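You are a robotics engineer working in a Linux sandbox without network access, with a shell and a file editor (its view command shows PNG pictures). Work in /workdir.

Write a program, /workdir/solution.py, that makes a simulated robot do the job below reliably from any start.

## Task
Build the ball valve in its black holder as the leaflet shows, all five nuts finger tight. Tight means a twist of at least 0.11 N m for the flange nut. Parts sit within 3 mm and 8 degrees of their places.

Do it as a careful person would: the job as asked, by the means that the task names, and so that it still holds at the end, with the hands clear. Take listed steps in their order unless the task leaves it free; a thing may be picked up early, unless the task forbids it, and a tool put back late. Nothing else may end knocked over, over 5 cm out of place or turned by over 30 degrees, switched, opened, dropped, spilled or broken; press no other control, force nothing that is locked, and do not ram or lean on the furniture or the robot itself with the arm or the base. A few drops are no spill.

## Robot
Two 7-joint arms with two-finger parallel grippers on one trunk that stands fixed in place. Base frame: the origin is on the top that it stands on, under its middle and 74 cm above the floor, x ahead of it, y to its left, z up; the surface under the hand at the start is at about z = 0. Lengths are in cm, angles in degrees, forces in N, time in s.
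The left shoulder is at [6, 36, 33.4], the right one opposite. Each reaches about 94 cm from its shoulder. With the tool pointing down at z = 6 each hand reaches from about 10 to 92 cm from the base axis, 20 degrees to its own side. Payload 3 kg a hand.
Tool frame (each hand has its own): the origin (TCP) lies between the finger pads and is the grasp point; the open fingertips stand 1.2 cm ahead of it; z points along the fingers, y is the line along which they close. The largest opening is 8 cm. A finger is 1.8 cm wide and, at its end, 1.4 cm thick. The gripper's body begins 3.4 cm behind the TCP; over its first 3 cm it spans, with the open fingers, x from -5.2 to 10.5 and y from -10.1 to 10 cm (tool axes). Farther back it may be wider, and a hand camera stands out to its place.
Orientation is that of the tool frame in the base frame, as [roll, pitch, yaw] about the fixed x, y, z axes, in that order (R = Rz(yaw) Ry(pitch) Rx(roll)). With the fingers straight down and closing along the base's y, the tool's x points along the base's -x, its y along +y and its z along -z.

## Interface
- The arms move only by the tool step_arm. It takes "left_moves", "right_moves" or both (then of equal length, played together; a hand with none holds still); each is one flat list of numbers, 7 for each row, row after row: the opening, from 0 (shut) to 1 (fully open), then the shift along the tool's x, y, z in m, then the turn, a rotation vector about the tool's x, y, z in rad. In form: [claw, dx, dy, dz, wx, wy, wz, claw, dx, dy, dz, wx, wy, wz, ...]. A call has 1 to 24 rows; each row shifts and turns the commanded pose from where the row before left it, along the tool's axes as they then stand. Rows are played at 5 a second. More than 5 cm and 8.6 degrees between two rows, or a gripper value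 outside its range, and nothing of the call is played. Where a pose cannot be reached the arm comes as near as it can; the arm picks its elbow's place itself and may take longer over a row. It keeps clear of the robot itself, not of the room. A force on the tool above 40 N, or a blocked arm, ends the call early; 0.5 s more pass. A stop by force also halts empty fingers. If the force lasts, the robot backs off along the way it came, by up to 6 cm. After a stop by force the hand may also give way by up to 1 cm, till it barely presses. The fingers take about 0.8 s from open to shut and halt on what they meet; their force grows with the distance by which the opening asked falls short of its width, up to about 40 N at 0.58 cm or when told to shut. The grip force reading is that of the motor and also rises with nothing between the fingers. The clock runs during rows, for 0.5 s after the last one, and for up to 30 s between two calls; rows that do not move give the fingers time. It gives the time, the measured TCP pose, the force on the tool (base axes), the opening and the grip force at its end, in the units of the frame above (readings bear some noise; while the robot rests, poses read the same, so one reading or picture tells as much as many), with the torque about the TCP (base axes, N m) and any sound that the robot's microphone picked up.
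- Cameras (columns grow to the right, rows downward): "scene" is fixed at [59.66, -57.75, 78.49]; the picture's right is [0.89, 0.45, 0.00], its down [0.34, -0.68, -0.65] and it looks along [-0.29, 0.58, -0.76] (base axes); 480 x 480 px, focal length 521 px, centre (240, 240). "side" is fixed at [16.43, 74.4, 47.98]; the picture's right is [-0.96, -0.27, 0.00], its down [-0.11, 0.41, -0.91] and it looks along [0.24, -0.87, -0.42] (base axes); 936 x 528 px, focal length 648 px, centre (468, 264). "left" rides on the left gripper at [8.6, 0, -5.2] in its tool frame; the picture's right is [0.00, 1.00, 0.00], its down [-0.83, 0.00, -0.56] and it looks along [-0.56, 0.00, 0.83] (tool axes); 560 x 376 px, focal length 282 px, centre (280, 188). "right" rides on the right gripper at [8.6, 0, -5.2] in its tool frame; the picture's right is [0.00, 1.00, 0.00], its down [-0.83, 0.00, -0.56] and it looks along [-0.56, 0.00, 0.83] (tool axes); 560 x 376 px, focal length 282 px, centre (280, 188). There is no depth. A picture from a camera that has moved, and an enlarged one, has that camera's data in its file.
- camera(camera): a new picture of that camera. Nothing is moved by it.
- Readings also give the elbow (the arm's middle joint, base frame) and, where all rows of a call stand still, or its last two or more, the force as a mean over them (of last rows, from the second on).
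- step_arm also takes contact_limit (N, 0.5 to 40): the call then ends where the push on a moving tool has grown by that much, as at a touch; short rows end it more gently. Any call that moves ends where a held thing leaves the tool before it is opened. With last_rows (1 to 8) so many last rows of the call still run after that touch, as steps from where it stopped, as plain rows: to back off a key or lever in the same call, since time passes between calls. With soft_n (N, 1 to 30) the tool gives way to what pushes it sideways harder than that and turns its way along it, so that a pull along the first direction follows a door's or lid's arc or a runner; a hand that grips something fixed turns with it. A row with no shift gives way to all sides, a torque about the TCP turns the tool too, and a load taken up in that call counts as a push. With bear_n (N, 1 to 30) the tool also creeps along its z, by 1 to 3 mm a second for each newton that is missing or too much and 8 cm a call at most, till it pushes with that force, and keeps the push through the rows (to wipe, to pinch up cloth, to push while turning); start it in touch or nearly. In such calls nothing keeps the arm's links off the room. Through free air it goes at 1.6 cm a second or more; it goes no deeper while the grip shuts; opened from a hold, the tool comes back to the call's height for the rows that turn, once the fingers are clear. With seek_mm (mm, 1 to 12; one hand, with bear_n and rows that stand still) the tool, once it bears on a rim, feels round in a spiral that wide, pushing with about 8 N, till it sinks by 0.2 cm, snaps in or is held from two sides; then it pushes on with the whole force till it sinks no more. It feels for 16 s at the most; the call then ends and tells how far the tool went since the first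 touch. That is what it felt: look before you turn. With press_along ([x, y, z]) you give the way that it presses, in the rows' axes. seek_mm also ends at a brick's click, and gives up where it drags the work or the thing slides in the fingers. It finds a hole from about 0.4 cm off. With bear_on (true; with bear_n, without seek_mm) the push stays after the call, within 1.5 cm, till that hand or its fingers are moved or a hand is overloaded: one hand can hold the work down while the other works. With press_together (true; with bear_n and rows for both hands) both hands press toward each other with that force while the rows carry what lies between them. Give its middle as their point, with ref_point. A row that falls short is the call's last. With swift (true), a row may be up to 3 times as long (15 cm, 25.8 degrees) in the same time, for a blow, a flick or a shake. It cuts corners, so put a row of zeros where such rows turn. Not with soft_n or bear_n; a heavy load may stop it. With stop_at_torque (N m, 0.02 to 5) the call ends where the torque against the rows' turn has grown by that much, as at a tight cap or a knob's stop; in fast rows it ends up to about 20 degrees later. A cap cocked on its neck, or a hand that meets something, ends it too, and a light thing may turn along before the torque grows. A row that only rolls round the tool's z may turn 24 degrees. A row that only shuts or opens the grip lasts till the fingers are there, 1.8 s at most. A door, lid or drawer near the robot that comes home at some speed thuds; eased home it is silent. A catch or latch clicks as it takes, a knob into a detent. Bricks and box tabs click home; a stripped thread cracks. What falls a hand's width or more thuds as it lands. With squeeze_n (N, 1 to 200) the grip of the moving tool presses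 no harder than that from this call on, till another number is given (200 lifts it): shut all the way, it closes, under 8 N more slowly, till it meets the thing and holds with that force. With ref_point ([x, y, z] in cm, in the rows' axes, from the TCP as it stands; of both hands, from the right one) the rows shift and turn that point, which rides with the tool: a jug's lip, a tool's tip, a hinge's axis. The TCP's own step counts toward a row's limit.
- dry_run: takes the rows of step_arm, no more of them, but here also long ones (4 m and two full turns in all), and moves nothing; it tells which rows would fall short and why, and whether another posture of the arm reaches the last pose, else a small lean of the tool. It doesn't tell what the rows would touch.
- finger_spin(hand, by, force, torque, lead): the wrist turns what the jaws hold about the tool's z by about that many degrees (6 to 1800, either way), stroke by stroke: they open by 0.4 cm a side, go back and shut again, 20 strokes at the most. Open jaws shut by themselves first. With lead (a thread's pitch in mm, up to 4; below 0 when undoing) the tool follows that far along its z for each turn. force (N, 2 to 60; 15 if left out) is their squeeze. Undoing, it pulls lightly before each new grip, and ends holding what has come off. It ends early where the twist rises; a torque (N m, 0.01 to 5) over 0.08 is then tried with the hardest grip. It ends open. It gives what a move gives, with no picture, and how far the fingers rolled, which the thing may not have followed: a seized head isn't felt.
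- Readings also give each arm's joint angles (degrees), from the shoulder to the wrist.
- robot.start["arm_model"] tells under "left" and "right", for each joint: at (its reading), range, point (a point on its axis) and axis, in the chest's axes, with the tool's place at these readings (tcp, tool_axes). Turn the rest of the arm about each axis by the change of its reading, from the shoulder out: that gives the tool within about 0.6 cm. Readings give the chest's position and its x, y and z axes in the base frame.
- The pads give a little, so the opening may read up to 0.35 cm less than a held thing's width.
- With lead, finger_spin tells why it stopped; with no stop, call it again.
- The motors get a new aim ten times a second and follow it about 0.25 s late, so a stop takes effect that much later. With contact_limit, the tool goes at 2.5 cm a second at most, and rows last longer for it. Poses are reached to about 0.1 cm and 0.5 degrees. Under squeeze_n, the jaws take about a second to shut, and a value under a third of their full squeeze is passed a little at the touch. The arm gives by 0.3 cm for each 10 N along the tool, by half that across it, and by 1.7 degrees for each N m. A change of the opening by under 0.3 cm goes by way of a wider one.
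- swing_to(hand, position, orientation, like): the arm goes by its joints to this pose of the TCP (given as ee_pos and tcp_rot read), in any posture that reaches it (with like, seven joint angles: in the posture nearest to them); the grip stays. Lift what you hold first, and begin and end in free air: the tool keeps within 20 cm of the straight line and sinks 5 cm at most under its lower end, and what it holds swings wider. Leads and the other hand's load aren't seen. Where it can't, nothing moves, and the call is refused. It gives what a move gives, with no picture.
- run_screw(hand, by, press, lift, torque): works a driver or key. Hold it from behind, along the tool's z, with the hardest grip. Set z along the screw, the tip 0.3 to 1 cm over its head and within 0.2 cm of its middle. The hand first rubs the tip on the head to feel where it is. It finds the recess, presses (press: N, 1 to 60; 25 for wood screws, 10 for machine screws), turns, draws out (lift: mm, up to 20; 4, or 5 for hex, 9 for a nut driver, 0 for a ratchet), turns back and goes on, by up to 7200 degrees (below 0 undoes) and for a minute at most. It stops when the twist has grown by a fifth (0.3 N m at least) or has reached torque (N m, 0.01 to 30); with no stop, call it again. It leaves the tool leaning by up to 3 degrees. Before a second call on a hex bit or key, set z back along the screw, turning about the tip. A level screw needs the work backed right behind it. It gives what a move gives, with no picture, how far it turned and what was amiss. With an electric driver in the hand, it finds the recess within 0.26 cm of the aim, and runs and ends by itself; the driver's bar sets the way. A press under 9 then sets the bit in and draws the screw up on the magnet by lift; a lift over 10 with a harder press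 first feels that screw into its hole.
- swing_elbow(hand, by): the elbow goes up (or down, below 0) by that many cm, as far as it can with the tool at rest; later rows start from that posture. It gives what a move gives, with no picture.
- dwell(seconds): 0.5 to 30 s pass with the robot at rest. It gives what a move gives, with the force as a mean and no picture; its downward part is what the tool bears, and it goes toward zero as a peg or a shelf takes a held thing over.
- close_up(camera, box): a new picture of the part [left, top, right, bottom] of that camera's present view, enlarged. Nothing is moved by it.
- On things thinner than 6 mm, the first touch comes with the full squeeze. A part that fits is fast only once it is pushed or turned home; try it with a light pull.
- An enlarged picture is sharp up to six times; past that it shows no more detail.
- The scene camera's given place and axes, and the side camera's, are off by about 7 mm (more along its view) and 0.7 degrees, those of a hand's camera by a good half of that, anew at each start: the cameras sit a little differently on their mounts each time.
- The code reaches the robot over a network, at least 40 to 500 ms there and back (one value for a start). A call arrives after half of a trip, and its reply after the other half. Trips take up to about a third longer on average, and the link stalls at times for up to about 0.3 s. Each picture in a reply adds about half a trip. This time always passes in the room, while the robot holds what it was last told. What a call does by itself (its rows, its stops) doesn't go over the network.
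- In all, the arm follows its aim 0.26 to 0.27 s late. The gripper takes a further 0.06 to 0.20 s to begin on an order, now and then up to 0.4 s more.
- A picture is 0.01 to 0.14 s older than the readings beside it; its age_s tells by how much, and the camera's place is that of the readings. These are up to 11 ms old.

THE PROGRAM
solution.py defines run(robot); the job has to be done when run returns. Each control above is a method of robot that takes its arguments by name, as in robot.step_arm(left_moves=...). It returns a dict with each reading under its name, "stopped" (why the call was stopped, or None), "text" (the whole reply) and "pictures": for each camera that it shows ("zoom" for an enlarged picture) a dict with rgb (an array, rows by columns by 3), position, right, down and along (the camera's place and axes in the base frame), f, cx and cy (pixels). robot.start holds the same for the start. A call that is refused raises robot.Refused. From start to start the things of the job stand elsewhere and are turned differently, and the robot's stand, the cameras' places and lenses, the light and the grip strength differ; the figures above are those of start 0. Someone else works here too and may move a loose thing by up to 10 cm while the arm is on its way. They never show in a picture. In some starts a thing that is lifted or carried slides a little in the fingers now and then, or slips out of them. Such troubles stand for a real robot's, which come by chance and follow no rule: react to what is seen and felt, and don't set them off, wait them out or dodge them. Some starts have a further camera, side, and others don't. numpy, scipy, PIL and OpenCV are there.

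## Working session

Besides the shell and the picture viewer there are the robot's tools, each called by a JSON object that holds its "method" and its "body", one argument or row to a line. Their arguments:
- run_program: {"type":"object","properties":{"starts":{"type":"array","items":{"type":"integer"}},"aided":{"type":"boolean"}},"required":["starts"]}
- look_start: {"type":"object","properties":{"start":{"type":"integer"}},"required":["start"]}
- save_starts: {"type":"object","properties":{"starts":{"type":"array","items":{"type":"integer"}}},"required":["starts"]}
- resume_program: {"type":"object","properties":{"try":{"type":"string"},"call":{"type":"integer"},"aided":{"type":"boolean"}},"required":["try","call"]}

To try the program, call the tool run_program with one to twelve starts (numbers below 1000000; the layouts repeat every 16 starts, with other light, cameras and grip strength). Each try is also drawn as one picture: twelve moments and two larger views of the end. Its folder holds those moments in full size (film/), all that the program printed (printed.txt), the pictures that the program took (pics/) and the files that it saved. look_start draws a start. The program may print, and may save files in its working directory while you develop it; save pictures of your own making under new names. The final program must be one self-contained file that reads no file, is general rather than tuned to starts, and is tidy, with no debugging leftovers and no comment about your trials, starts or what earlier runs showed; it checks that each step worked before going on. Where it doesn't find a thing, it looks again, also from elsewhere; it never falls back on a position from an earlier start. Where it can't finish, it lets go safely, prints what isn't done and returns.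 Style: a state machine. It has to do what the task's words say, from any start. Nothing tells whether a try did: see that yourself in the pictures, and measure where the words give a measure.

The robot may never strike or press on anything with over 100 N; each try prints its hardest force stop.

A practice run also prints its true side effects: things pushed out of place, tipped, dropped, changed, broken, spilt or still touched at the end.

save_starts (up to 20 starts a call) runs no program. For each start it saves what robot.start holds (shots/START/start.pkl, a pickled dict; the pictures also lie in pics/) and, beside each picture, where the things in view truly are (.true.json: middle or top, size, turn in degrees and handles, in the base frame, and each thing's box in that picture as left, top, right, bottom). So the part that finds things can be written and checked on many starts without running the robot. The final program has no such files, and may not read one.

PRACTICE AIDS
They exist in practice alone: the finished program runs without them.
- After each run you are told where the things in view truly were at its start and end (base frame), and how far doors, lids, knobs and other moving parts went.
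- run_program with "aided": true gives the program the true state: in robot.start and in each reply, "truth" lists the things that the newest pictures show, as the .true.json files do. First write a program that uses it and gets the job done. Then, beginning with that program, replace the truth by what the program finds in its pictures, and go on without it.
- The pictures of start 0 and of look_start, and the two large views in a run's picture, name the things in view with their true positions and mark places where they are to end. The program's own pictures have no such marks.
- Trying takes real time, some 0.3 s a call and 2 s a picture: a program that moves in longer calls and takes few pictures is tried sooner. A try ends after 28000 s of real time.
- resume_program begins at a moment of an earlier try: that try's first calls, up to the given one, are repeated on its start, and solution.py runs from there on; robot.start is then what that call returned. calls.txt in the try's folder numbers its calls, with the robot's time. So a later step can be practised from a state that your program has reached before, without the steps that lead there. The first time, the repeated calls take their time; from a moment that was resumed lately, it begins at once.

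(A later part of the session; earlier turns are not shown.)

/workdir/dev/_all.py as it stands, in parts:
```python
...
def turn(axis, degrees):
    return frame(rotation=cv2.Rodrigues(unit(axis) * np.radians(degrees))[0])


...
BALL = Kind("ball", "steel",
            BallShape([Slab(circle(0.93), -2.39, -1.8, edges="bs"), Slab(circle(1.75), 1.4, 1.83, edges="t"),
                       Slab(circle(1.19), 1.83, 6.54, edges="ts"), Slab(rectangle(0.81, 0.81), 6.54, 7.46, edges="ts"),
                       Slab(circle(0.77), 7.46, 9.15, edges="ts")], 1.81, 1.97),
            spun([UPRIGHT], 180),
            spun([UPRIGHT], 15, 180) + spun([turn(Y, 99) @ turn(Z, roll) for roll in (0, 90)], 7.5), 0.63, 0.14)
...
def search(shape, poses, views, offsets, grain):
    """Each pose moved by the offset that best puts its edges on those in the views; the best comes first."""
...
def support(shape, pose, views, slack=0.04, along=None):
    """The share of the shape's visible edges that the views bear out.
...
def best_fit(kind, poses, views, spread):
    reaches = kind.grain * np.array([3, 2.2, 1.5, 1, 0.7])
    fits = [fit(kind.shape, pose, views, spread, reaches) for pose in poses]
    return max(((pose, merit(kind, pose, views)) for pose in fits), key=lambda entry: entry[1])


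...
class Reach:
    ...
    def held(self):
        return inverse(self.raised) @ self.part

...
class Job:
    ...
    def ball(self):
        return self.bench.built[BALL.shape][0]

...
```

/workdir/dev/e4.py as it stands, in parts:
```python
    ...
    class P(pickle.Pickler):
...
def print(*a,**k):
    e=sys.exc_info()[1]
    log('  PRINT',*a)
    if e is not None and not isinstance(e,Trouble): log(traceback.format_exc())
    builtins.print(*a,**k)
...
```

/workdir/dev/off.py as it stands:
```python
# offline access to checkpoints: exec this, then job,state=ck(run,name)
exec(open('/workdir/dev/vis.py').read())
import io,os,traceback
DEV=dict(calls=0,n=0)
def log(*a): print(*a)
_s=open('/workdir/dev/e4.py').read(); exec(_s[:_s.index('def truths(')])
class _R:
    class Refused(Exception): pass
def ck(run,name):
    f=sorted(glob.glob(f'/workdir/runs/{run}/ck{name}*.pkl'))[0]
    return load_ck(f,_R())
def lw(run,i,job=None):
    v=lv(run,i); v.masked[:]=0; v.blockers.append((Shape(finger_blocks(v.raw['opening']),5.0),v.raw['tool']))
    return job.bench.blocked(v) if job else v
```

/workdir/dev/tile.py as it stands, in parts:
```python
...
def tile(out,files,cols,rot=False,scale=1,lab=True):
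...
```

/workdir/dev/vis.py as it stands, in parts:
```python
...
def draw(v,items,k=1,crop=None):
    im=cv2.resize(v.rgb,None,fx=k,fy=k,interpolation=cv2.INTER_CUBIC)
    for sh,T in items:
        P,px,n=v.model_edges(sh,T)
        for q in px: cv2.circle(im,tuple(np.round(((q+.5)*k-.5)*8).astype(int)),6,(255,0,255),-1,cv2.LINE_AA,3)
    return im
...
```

View /workdir/v/a.png

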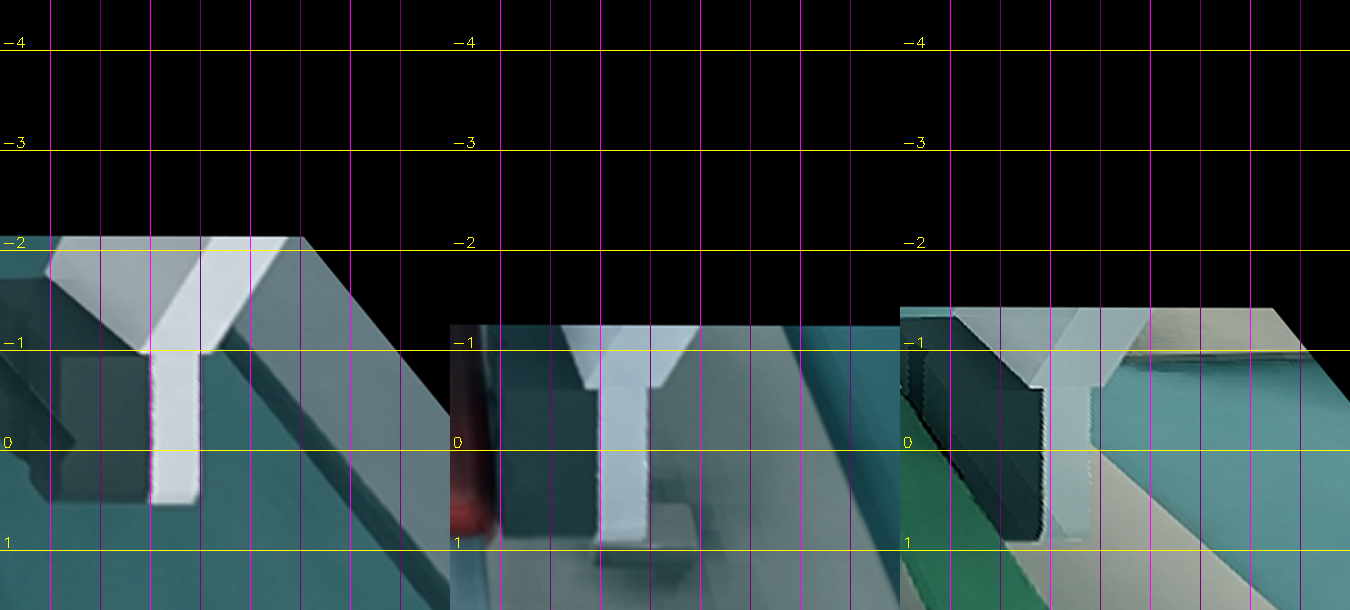

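```bash
cd /workdir && grep -v "head pan" runs/022_start22/log.txt | sed 's/  */ /g; s/\[ /[/g' | sed -n '/\[9[0-9] .*PICK seat/,/TICK_OFF ball/p' | grep -v "touch\|CARRY\|INSERT\|CHECK\|RECOVER\|FIND\|survey" | cut -c1-170; grep -m2 "head pan" runs/022_start22/log.txt | cut -c1-200; for s in 1 27 21 22 26 29 18; do echo -n "$s: "; grep -v "head pan" runs/022_start$s/log.txt | awk '/ INSERT /{k=$4; n=0} /NOT IN/{n++} / CHECK /{if(n) printf "%s×%d ",k,n}'; echo; done
```

```text
[92 174s] PICK seat cpu 39 real 222 rss 282
[98 190s] approach 6 #0 right cost 1.4 lean 2 yaw 0 lift 0.00 w 0.62
[103 195s] gripped 0.63 refit [-0. 0.04 0. ] err [-0.01 -0.08 0.02] F [-0.2, 0.0, 0.2]
[114 215s] PRINT seat: it slipped out
[118 225s] examine seat True [39, 40] [-23.06 -6.45 2.55] yaw -179.7 tilt 1.5 {'seat': 1.13} | seat [-23. -6.5 2.7] y0 t0
[118 225s] PICK seat cpu 46 real 265 rss 282
[124 244s] approach 5 #0 right cost 1.6 lean 1 yaw -180 lift 0.00 w 0.62
[129 250s] gripped 0.60 refit [0. 0.03 0.05] err [-0.03 0.05 0.02] F [0.0, -3.9, 1.0]
[132 252s] held v42 same [0.03 -0. 2.08] open 0.60 | [-0.1 0. 2. ]
[137 261s] held v43 same [0.03 -0. 2.08] open 0.60 | [0. 0. 1.9]
[140 266s] NOT IN h 3.31 off [0.01 -0. ] F [-0.5, 1.0, -1.0] T [0.0, -0.01, -0.03]
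[142 268s] held v44 same [0.03 -0. 2.08] open 0.60 | [-0. -0. 1.9]
[145 276s] in h 1.51 off [0.05 -0.02] F [-0.3, -0.7, -1.0] T [0.01, 0.04, 0.01]
[145 276s] in h 1.51 off [0.05 -0.02] F [-0.3, -0.7, -1.0] T [0.01, 0.04, 0.01]
[150 279s] placed [45, 46] [-1.87 0.03 3.99] yaw 0.9 tilt 0.1 h -0.01 merit 1.15 | seat [-1.9 -0. 4. ] y0 t0
[150 279s] TICK_OFF seat cpu 48 real 321 rss 282
[157 289s] examine seat False [47, 48] [-11.18 2.16 1.2 ] yaw 90.0 tilt 0.0 {'seat': 0.43, 'nut': 0.57} | nut [-11.3 2.2 0.8] y79 t101
[163 299s] examine seat False [49, 50] [-13.07 -11.12 1.2 ] yaw 90.0 tilt 0.0 {'seat': 0.41} | 
[163 299s] REFUSED swing_to left [-10.5 45.5 69.7] it found no way there; nothing moved
[169 308s] examine seat False [51, 52] [-16.53 0.98 1.75] yaw 90.0 tilt 0.0 {'thrust': 1.08} | thrust [-16.5 1. 1.8] y0 t0
[205 395s] examine seat True [68, 69] [-16.53 -6.37 2.57] yaw -179.8 tilt 0.1 {'seat': 1.22} | seat [-16.5 -6.4 2.7] y0 t0
[205 395s] PICK seat cpu 89 real 435 rss 331
[211 413s] approach 6 #0 right cost 1.4 lean 0 yaw 0 lift 0.00 w 0.62
[216 418s] gripped 0.61 refit [0.02 0.01 -0. ] err [0.06 0.04 -0.02] F [-1.3, 1.5, 0.6]
[219 421s] held v71 same [-0.05 0. 2.12] open 0.60 | [0.1 0. 2.3]
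[222 425s] held v72 same [-0.05 0. 2.12] open 0.60 | [0.1 0. 2.4]
[225 430s] NOT IN h 3.98 off [0.02 0.01] F [-0.1, 1.2, 0.2] T [-0.01, -0.02, 0.0]
[227 431s] held v73 MOVED [0.01 0. 0.38] rot [0. 0.1 -0. ] [-0.04 0. 2.5 ] open 0.60 | [0.1 -0. 2.4]
[230 436s] held v74 same [-0.04 0. 2.5 ] open 0.60 | [0. -0. 2.5]
[234 445s] in h 1.18 off [0.05 -0. ] F [0.0, 0.1, -0.4] T [0.01, 0.01, 0.01]
[239 449s] placed [75, 76] [1.91 -0.02 3.99] yaw 0.7 tilt 0.4 h -0.01 merit 1.13 | seat [1.9 -0.1 4. ] y0 t0
[239 449s] TICK_OFF seat cpu 91 real 479 rss 331
[246 462s] examine ball True [77, 78] [-36.51 4.94 2.95] yaw -132.0 tilt 0.9 {'ball': 1.01} | ball [-36.3 4.9 6.6] y-35 t0
[246 462s] PICK ball cpu 94 real 491 rss 341
[249 470s] approach 6 #0 left cost 1.5 lean 19 yaw 48 lift 0.00 w 0.81
[255 477s] PRINT ball: the grip missed
[260 482s] examine ball True [80, 81] [-36.29 4.9 3.18] yaw 144.7 tilt 0.0 {'ball': 1.05} | ball [-36.3 4.9 6.6] y-34 t0
[260 482s] PICK ball cpu 97 real 505 rss 341
[263 490s] approach 6 #0 left cost 1.6 lean 20 yaw -35 lift 0.00 w 0.81
[268 496s] gripped 0.80 refit [-0.01 -0.01 -0.03] err [-0.01 0.03 -0.04] F [-0.9, 0.1, 1.8]
[271 498s] held v83 same [-2.71 -0. 7.61] open 0.80 | [-1.6 -0. 4.4]
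[274 503s] held v84 same [-2.71 -0. 7.61] open 0.80 | [-1.5 -0. 4.3]
[278 515s] in h 0.07 off [0.12 0. ] F [-0.5, 0.6, -1.5] T [-0.02, 0.03, -0.01]
[283 519s] placed [85, 86] [0.02 0.01 4.04] yaw -0.3 tilt 0.2 h 0.04 merit 1.35 | ball [0. -0. 7.4] y0 t0
[283 519s] TICK_OFF ball cpu 99 real 533 rss 341
[1 2s]    ! swing_to ['head pan, tilt: [6.2, 61.7]']
[2 4s]    ! swing_to ['head pan, tilt: [6.2, 61.7]']
1: seat×1 bonnet×2 nut×1 nut×1 gland×1 
27: ball×2 
21: seat×2 seat×2 gasket×4 nut×1 nut×1 nut×1 packing×1 lever×2 
22: seat×1 nut×1 
26: seat×1 nut×1 
29: nut×1 nut×1 lever×2 
18: seat×2 seat×1 nut×1 
```

```bash
cd /workdir && for s in 1 22; do echo == $s; grep -v "head pan" runs/022_start$s/log.txt | sed 's/  */ /g; s/\[ /[/g' | grep "tighten\|SCREW\|GO_ROUND\|PUT_DOWN" | sed 's/cpu.*//; s/ F \[.*//; s/tighten //; s/need //; s/given /g/; s/rolled /r/; s/open /o/; s/^\[[0-9]* //' | tr '\n' ';' | sed 's/; *\([0-9]*s\] [A-Z][A-Z]\)/\n\1/g; s/[0-9]*s\] \([TF]\)[a-z]* /\1 /g; s/0\.1/.1/g; s/ G [0-9]*//g'; echo; done; grep -v "head pan" runs/022_start22/log.txt | sed 's/  */ /g; s/\[ /[/g' | grep -A1 "examine nut\|examine lever" | grep examine | cut -c1-150
```

```text
== 1
570s] SCREW nut ;T .170 g13 r19.7 o1.26;T .170 g13 r4.2 o1.29
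744s] SCREW nut ;F .170 g13 r19.9 o1.30;T .170 g13 r2.4 o1.25;T .170 g13 r4.1 o1.28
940s] SCREW nut ;F .170 g13 r19.9 o1.30;F .170 g26 r19.8 o1.25;T .170 g27 r8.6 o1.29;T .170 g27 r4.2 o1.25
1147s] SCREW nut ;F .170 g13 r19.9 o1.26;F .170 g26 r19.8 o1.24;T .170 g26 r6.9 o1.30;T .170 g26 r4.1 o1.26
1301s] GO_ROUND packing ring ;T .170 g0 r5.9 o1.24;T .170 g0 r2.1 o1.29
1322s] GO_ROUND packing ring ;T .170 g0 r7.1 o1.27;T .170 g0 r6.1 o1.27
1344s] GO_ROUND packing ring ;T .170 g0 r3.2 o1.24;T .170 g0 r5.1 o1.27;
== 22
876s] SCREW nut ;F .170 g13 r2.1 o1.27;F .170 g26 r20.0 o1.26;T .170 g26 r5.3 o1.28;T .170 g26 r4.0 o1.26
1114s] SCREW nut ;T .170 g7 r14.3 o1.25;T .170 g7 r4.8 o1.25
1275s] SCREW nut ;F .170 g13 r19.8 o1.24;F .170 g26 r20.0 o1.24;T .170 g27 r8.0 o1.22;T .170 g27 r4.1 o1.24
1454s] PUT_DOWN nut 
1490s] PUT_DOWN nut 
1539s] SCREW nut ;F .170 g13 r19.8 o1.29;T .170 g15 r8.9 o1.25;T .170 g15 r5.0 o1.24
1668s] GO_ROUND packing ring ;T .170 g0 r4.0 o1.23;T .170 g0 r3.5 o1.27
1687s] GO_ROUND packing ring ;T .170 g0 r5.6 o1.27;T .170 g0 r5.0 o1.28
1707s] GO_ROUND packing ring ;T .170 g0 r5.4 o1.26;T .170 g0 r6.1 o1.24
1870s] PUT_DOWN lever 
2121s] SCREW nut ;F .170 g12 r19.4 o1.25;F .170 g25 r20.0 o1.25;F .170 g38 r19.6 o1.25;T .170 g41 r9.8 o1.24;F .155 g41 r2.1 o1.35;T .155 g41 r5.4 o1.25;T .155 g41 r5.5 o1.22;
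[464 826s] examine nut True [131, 132] [21.26 -7.73 1.41] yaw 133.6 tilt 0.0 {'nut': 1.19} | nut [21.3 -7.7 1.4] y-138 t0
[553 1046s] examine nut False [150, 151, 152] [-16.47 1.02 1.47] yaw 79.8 tilt 5.8 {'nut': 0.75, 'steel ': 0.45} | 
[569 1084s] examine nut True [156, 157] [11.87 -18.53 0.6 ] yaw 141.3 tilt 0.0 {'nut': 1.25} | nut [11.9 -18.5 0.6] y-68 t0
[639 1244s] examine nut True [172, 173] [39.18 -3.19 0.92] yaw 123.2 tilt 44.1 {'nut': 1.15} | nut [39.2 -3.2 1. ] y-22 t41
[725 1439s] examine nut True [191, 192, 193] [-11.33 2.14 0.72] yaw 107.4 tilt 102.4 {'nut': 1.02} | nut [-11.3 2.2 0.8] y79 t101
[746 1474s] examine nut True [196, 197] [52.47 19.99 0.74] yaw -16.8 tilt 106.8 {'nut': 1.17} | nut [52.4 19.9 0.8] y-22 t101
[767 1508s] examine nut True [200, 201] [53.25 19.25 0.6 ] yaw 161.2 tilt 0.0 {'nut': 1.12} | nut [53.2 19.2 0.6] y-109 t0
[971 1853s] examine lever True [244, 245] [29.72 6.02 1.65] yaw 8.4 tilt 21.8 {'lever': 1.15} | lever [27.4 5.7 1.7] y7 t24
[992 1888s] examine lever True [248, 249] [-29.98 22.59 0.47] yaw 29.0 tilt 0.0 {'lever': 1.31} | lever [-32. 21.5 0.5] y28 t0
[1055 1994s] examine nut False [264, 265, 266] [-13.01 10.99 1.2 ] yaw 90.0 tilt 0.0 {'nut': 0.59} | 
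[1061 2008s] examine nut False [267, 268, 269] [28.64 7.64 1.2 ] yaw 90.0 tilt 0.0 {'nut': 0.55} | 
[1069 2030s] examine nut False [270, 271] [-13.23 -10.83 1.2 ] yaw 90.0 tilt 0.0 {'nut': 0.55} | 
[1073 2037s] examine nut False [272, 273] [-37.93 -10.96 1.2 ] yaw 90.0 tilt 0.0 {'nut': 0.45} | 
[1079 2051s] examine nut False [274, 275] [-37.92 10.86 1.2 ] yaw 90.0 tilt 0.0 {'nut': 0.58} | 
[1085 2065s] examine nut True [276, 277] [12.41 -12.23 0.93] yaw -1.8 tilt 38.1 {'nut': 1.14} | nut [12.4 -12.2 1. ] y151 t36
```

```bash
cd /workdir && export OMP_NUM_THREADS=1 && cat src/b_shapes.py | sed -n 60,223p | grep -n "class BallShape" -A48 | cut -d- -f2- ; cat > /tmp/b1.py <<'E'
exec(open('/workdir/dev/off.py').read())
import re
ims=[]
for run in sorted(glob.glob('runs/022_*')+glob.glob('runs/019_*')+glob.glob('runs/017_*')):
    run=run[5:]; 
    if not os.path.exists(f'runs/{run}/log.txt'): continue
    t=open(f'runs/{run}/log.txt').read()
    m=re.search(r'held v(\d+)[^\n]*\n\[(\d+) \d+s\] CARRY ball(?:[^\n]*\n)+?[^\n]*held v(\d+)',t)
    if not m: continue
    try: j,_=ck(run,'%04d'%int(m[2]))
    except Exception as e: continue
    o=[]
    for i in (int(m[1]),int(m[3])):
        v=lw(run,i,j); P=v.raw['tool']@j.held
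        o.append([round(support(BALL.shape,P@turn(Z,y),[v],0.06),2) for y in (0,90)])
        o.append([round(best_fit(BALL,[P@turn(Z,y)],[v],(.05,.05,.05,1,1,3))[1],2) for y in (0,90)])
        if run[:3]=='022' and i==int(m[1]): ims.append(draw(v,[(BALL.shape,P)],.65)[::-1,::-1])
    print(run,o,'bore in tool',j.held[:3,0].round(1))
tile('v/a.png',ims,4)
E
python3 /tmp/b1.py
```

```text
134:class BallShape(Shape):
    """Slabs around a sphere that is bored along x."""

    def __init__(self, slabs, radius, bore):
        super().__init__(slabs)
        self.radius = radius
        self.flat = np.sqrt(radius ** 2 - bore ** 2 / 4)
        self.solids = slabs + [Slab(circle(2 * radius), -1.4, 1.4)]
        for side in (90, -90):
            rim = Slab(circle(2 * radius), 0, self.flat, (circle(bore),), "h", turn(Y, side)).rims(self.spacing)
            rim[2] = rim[0]
            self.rims = np.concatenate([self.rims, rim], axis=1)
        girth = Slab(circle(2 * radius), 0, 0, pose=turn(Y, 90)).hull()
        self.hull = np.vstack([self.hull, self.rims[0], girth])

    def hides(self, points, eye):
        ray = unit(eye - points)
        nearest = points + ray * np.maximum(-(points * ray).sum(1), 0)[:, None]
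        inside = np.linalg.norm(nearest, axis=1) < self.radius - 0.02
        return super().hides(points, eye) | (inside & (np.abs(nearest[:, 0]) < self.flat))

    def contours(self, eye):
        axes = align(Z, unit(eye))[:3, :3]
        rise = min(self.radius / np.linalg.norm(eye), 0.9)
        around = circle(2).sample(self.spacing / self.radius)[1]
        normals = np.c_[around * np.sqrt(1 - rise ** 2), np.full(len(around), rise)] @ axes.T
        tangents = np.c_[-around[:, 1], around[:, 0], np.zeros(len(around))] @ axes.T
        facing = np.outer(np.where(np.abs(normals[:, 0]) * self.radius < self.flat, 1, -1), eye)
        return super().contours(eye) + [np.stack([self.radius * normals, tangents, facing, facing])]


017_start4 [[0.67, 0.58], [1.35, 1.06], [0.74, 0.67], [1.26, 1.06]] bore in tool [ 0. -1.  0.]
017_start9 [[0.78, 0.64], [1.22, 0.96], [0.77, 0.65], [1.21, 1.02]] bore in tool [-0. -1. -0.]
019_start1 [[0.38, 0.31], [1.21, 1.03], [0.73, 0.6], [1.31, 1.04]] bore in tool [-0. -1. -0.]
019_start8 [[0.59, 0.66], [1.26, 1.2], [0.73, 0.69], [1.33, 1.1]] bore in tool [-1. -0. -0.]
022_start1 [[0.73, 0.67], [1.26, 1.18], [0.65, 0.64], [1.31, 1.13]] bore in tool [-0.9 -0.  -0.3]
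022_start18 [[0.69, 0.54], [1.15, 0.94], [0.75, 0.66], [1.13, 0.99]] bore in tool [ 0. -1.  0.]
022_start21 [[0.58, 0.42], [0.98, 0.72], [0.83, 0.7], [1.35, 1.13]] bore in tool [-0. -1.  0.]
022_start22 [[0.86, 0.72], [1.31, 1.04], [0.8, 0.75], [1.18, 1.08]] bore in tool [-0. -1. -0.]
022_start26 [[0.57, 0.52], [1.32, 1.22], [0.78, 0.71], [1.38, 1.19]] bore in tool [-0.9 -0.   0.3]
022_start27 [[0.23, 0.24], [0.31, 0.31], [0.25, 0.26], [0.32, 0.34]] bore in tool [-0.4 -0.7  0.6]
022_start29 [[0.86, 0.79], [1.37, 1.24], [0.83, 0.78], [1.29, 1.14]] bore in tool [-1. -0.  0.]
```

View /workdir/v/a.png

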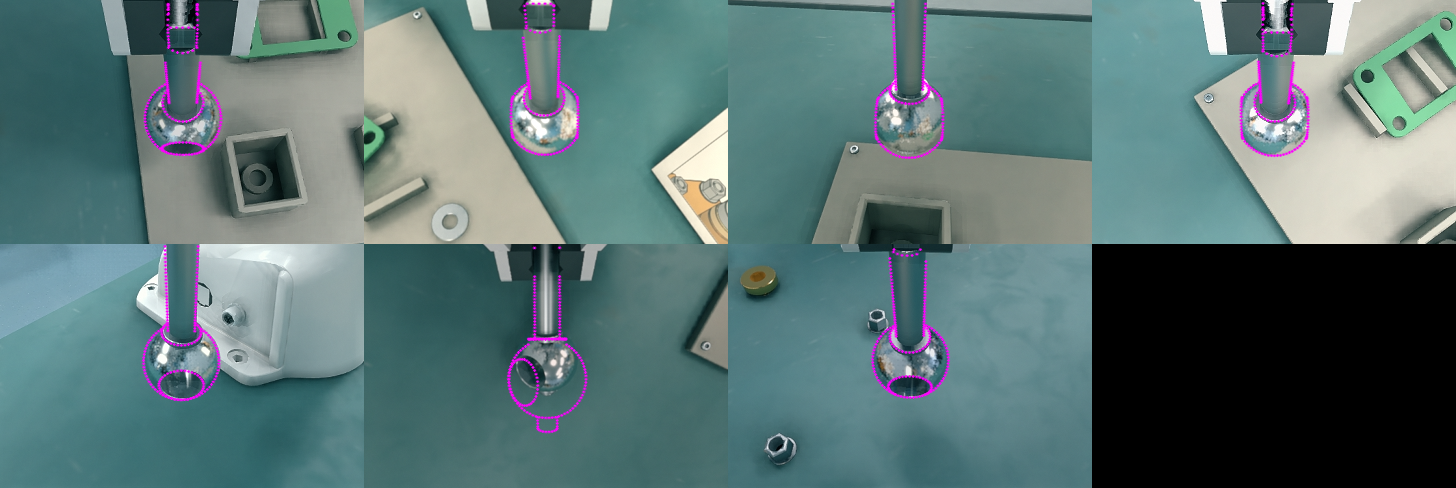

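```bash
cd /workdir; wc -l src/*.py
```

```text
    94 src/a_head.py
   223 src/b_shapes.py
   147 src/c_parts.py
   233 src/d_vision.py
   262 src/e_finding.py
    64 src/f_kinematics.py
    58 src/g_terrain.py
   195 src/h_arm.py
   286 src/i_bench.py
   255 src/j_grips.py
    87 src/k_nuts.py
   510 src/l_job.py
  2414 total
```

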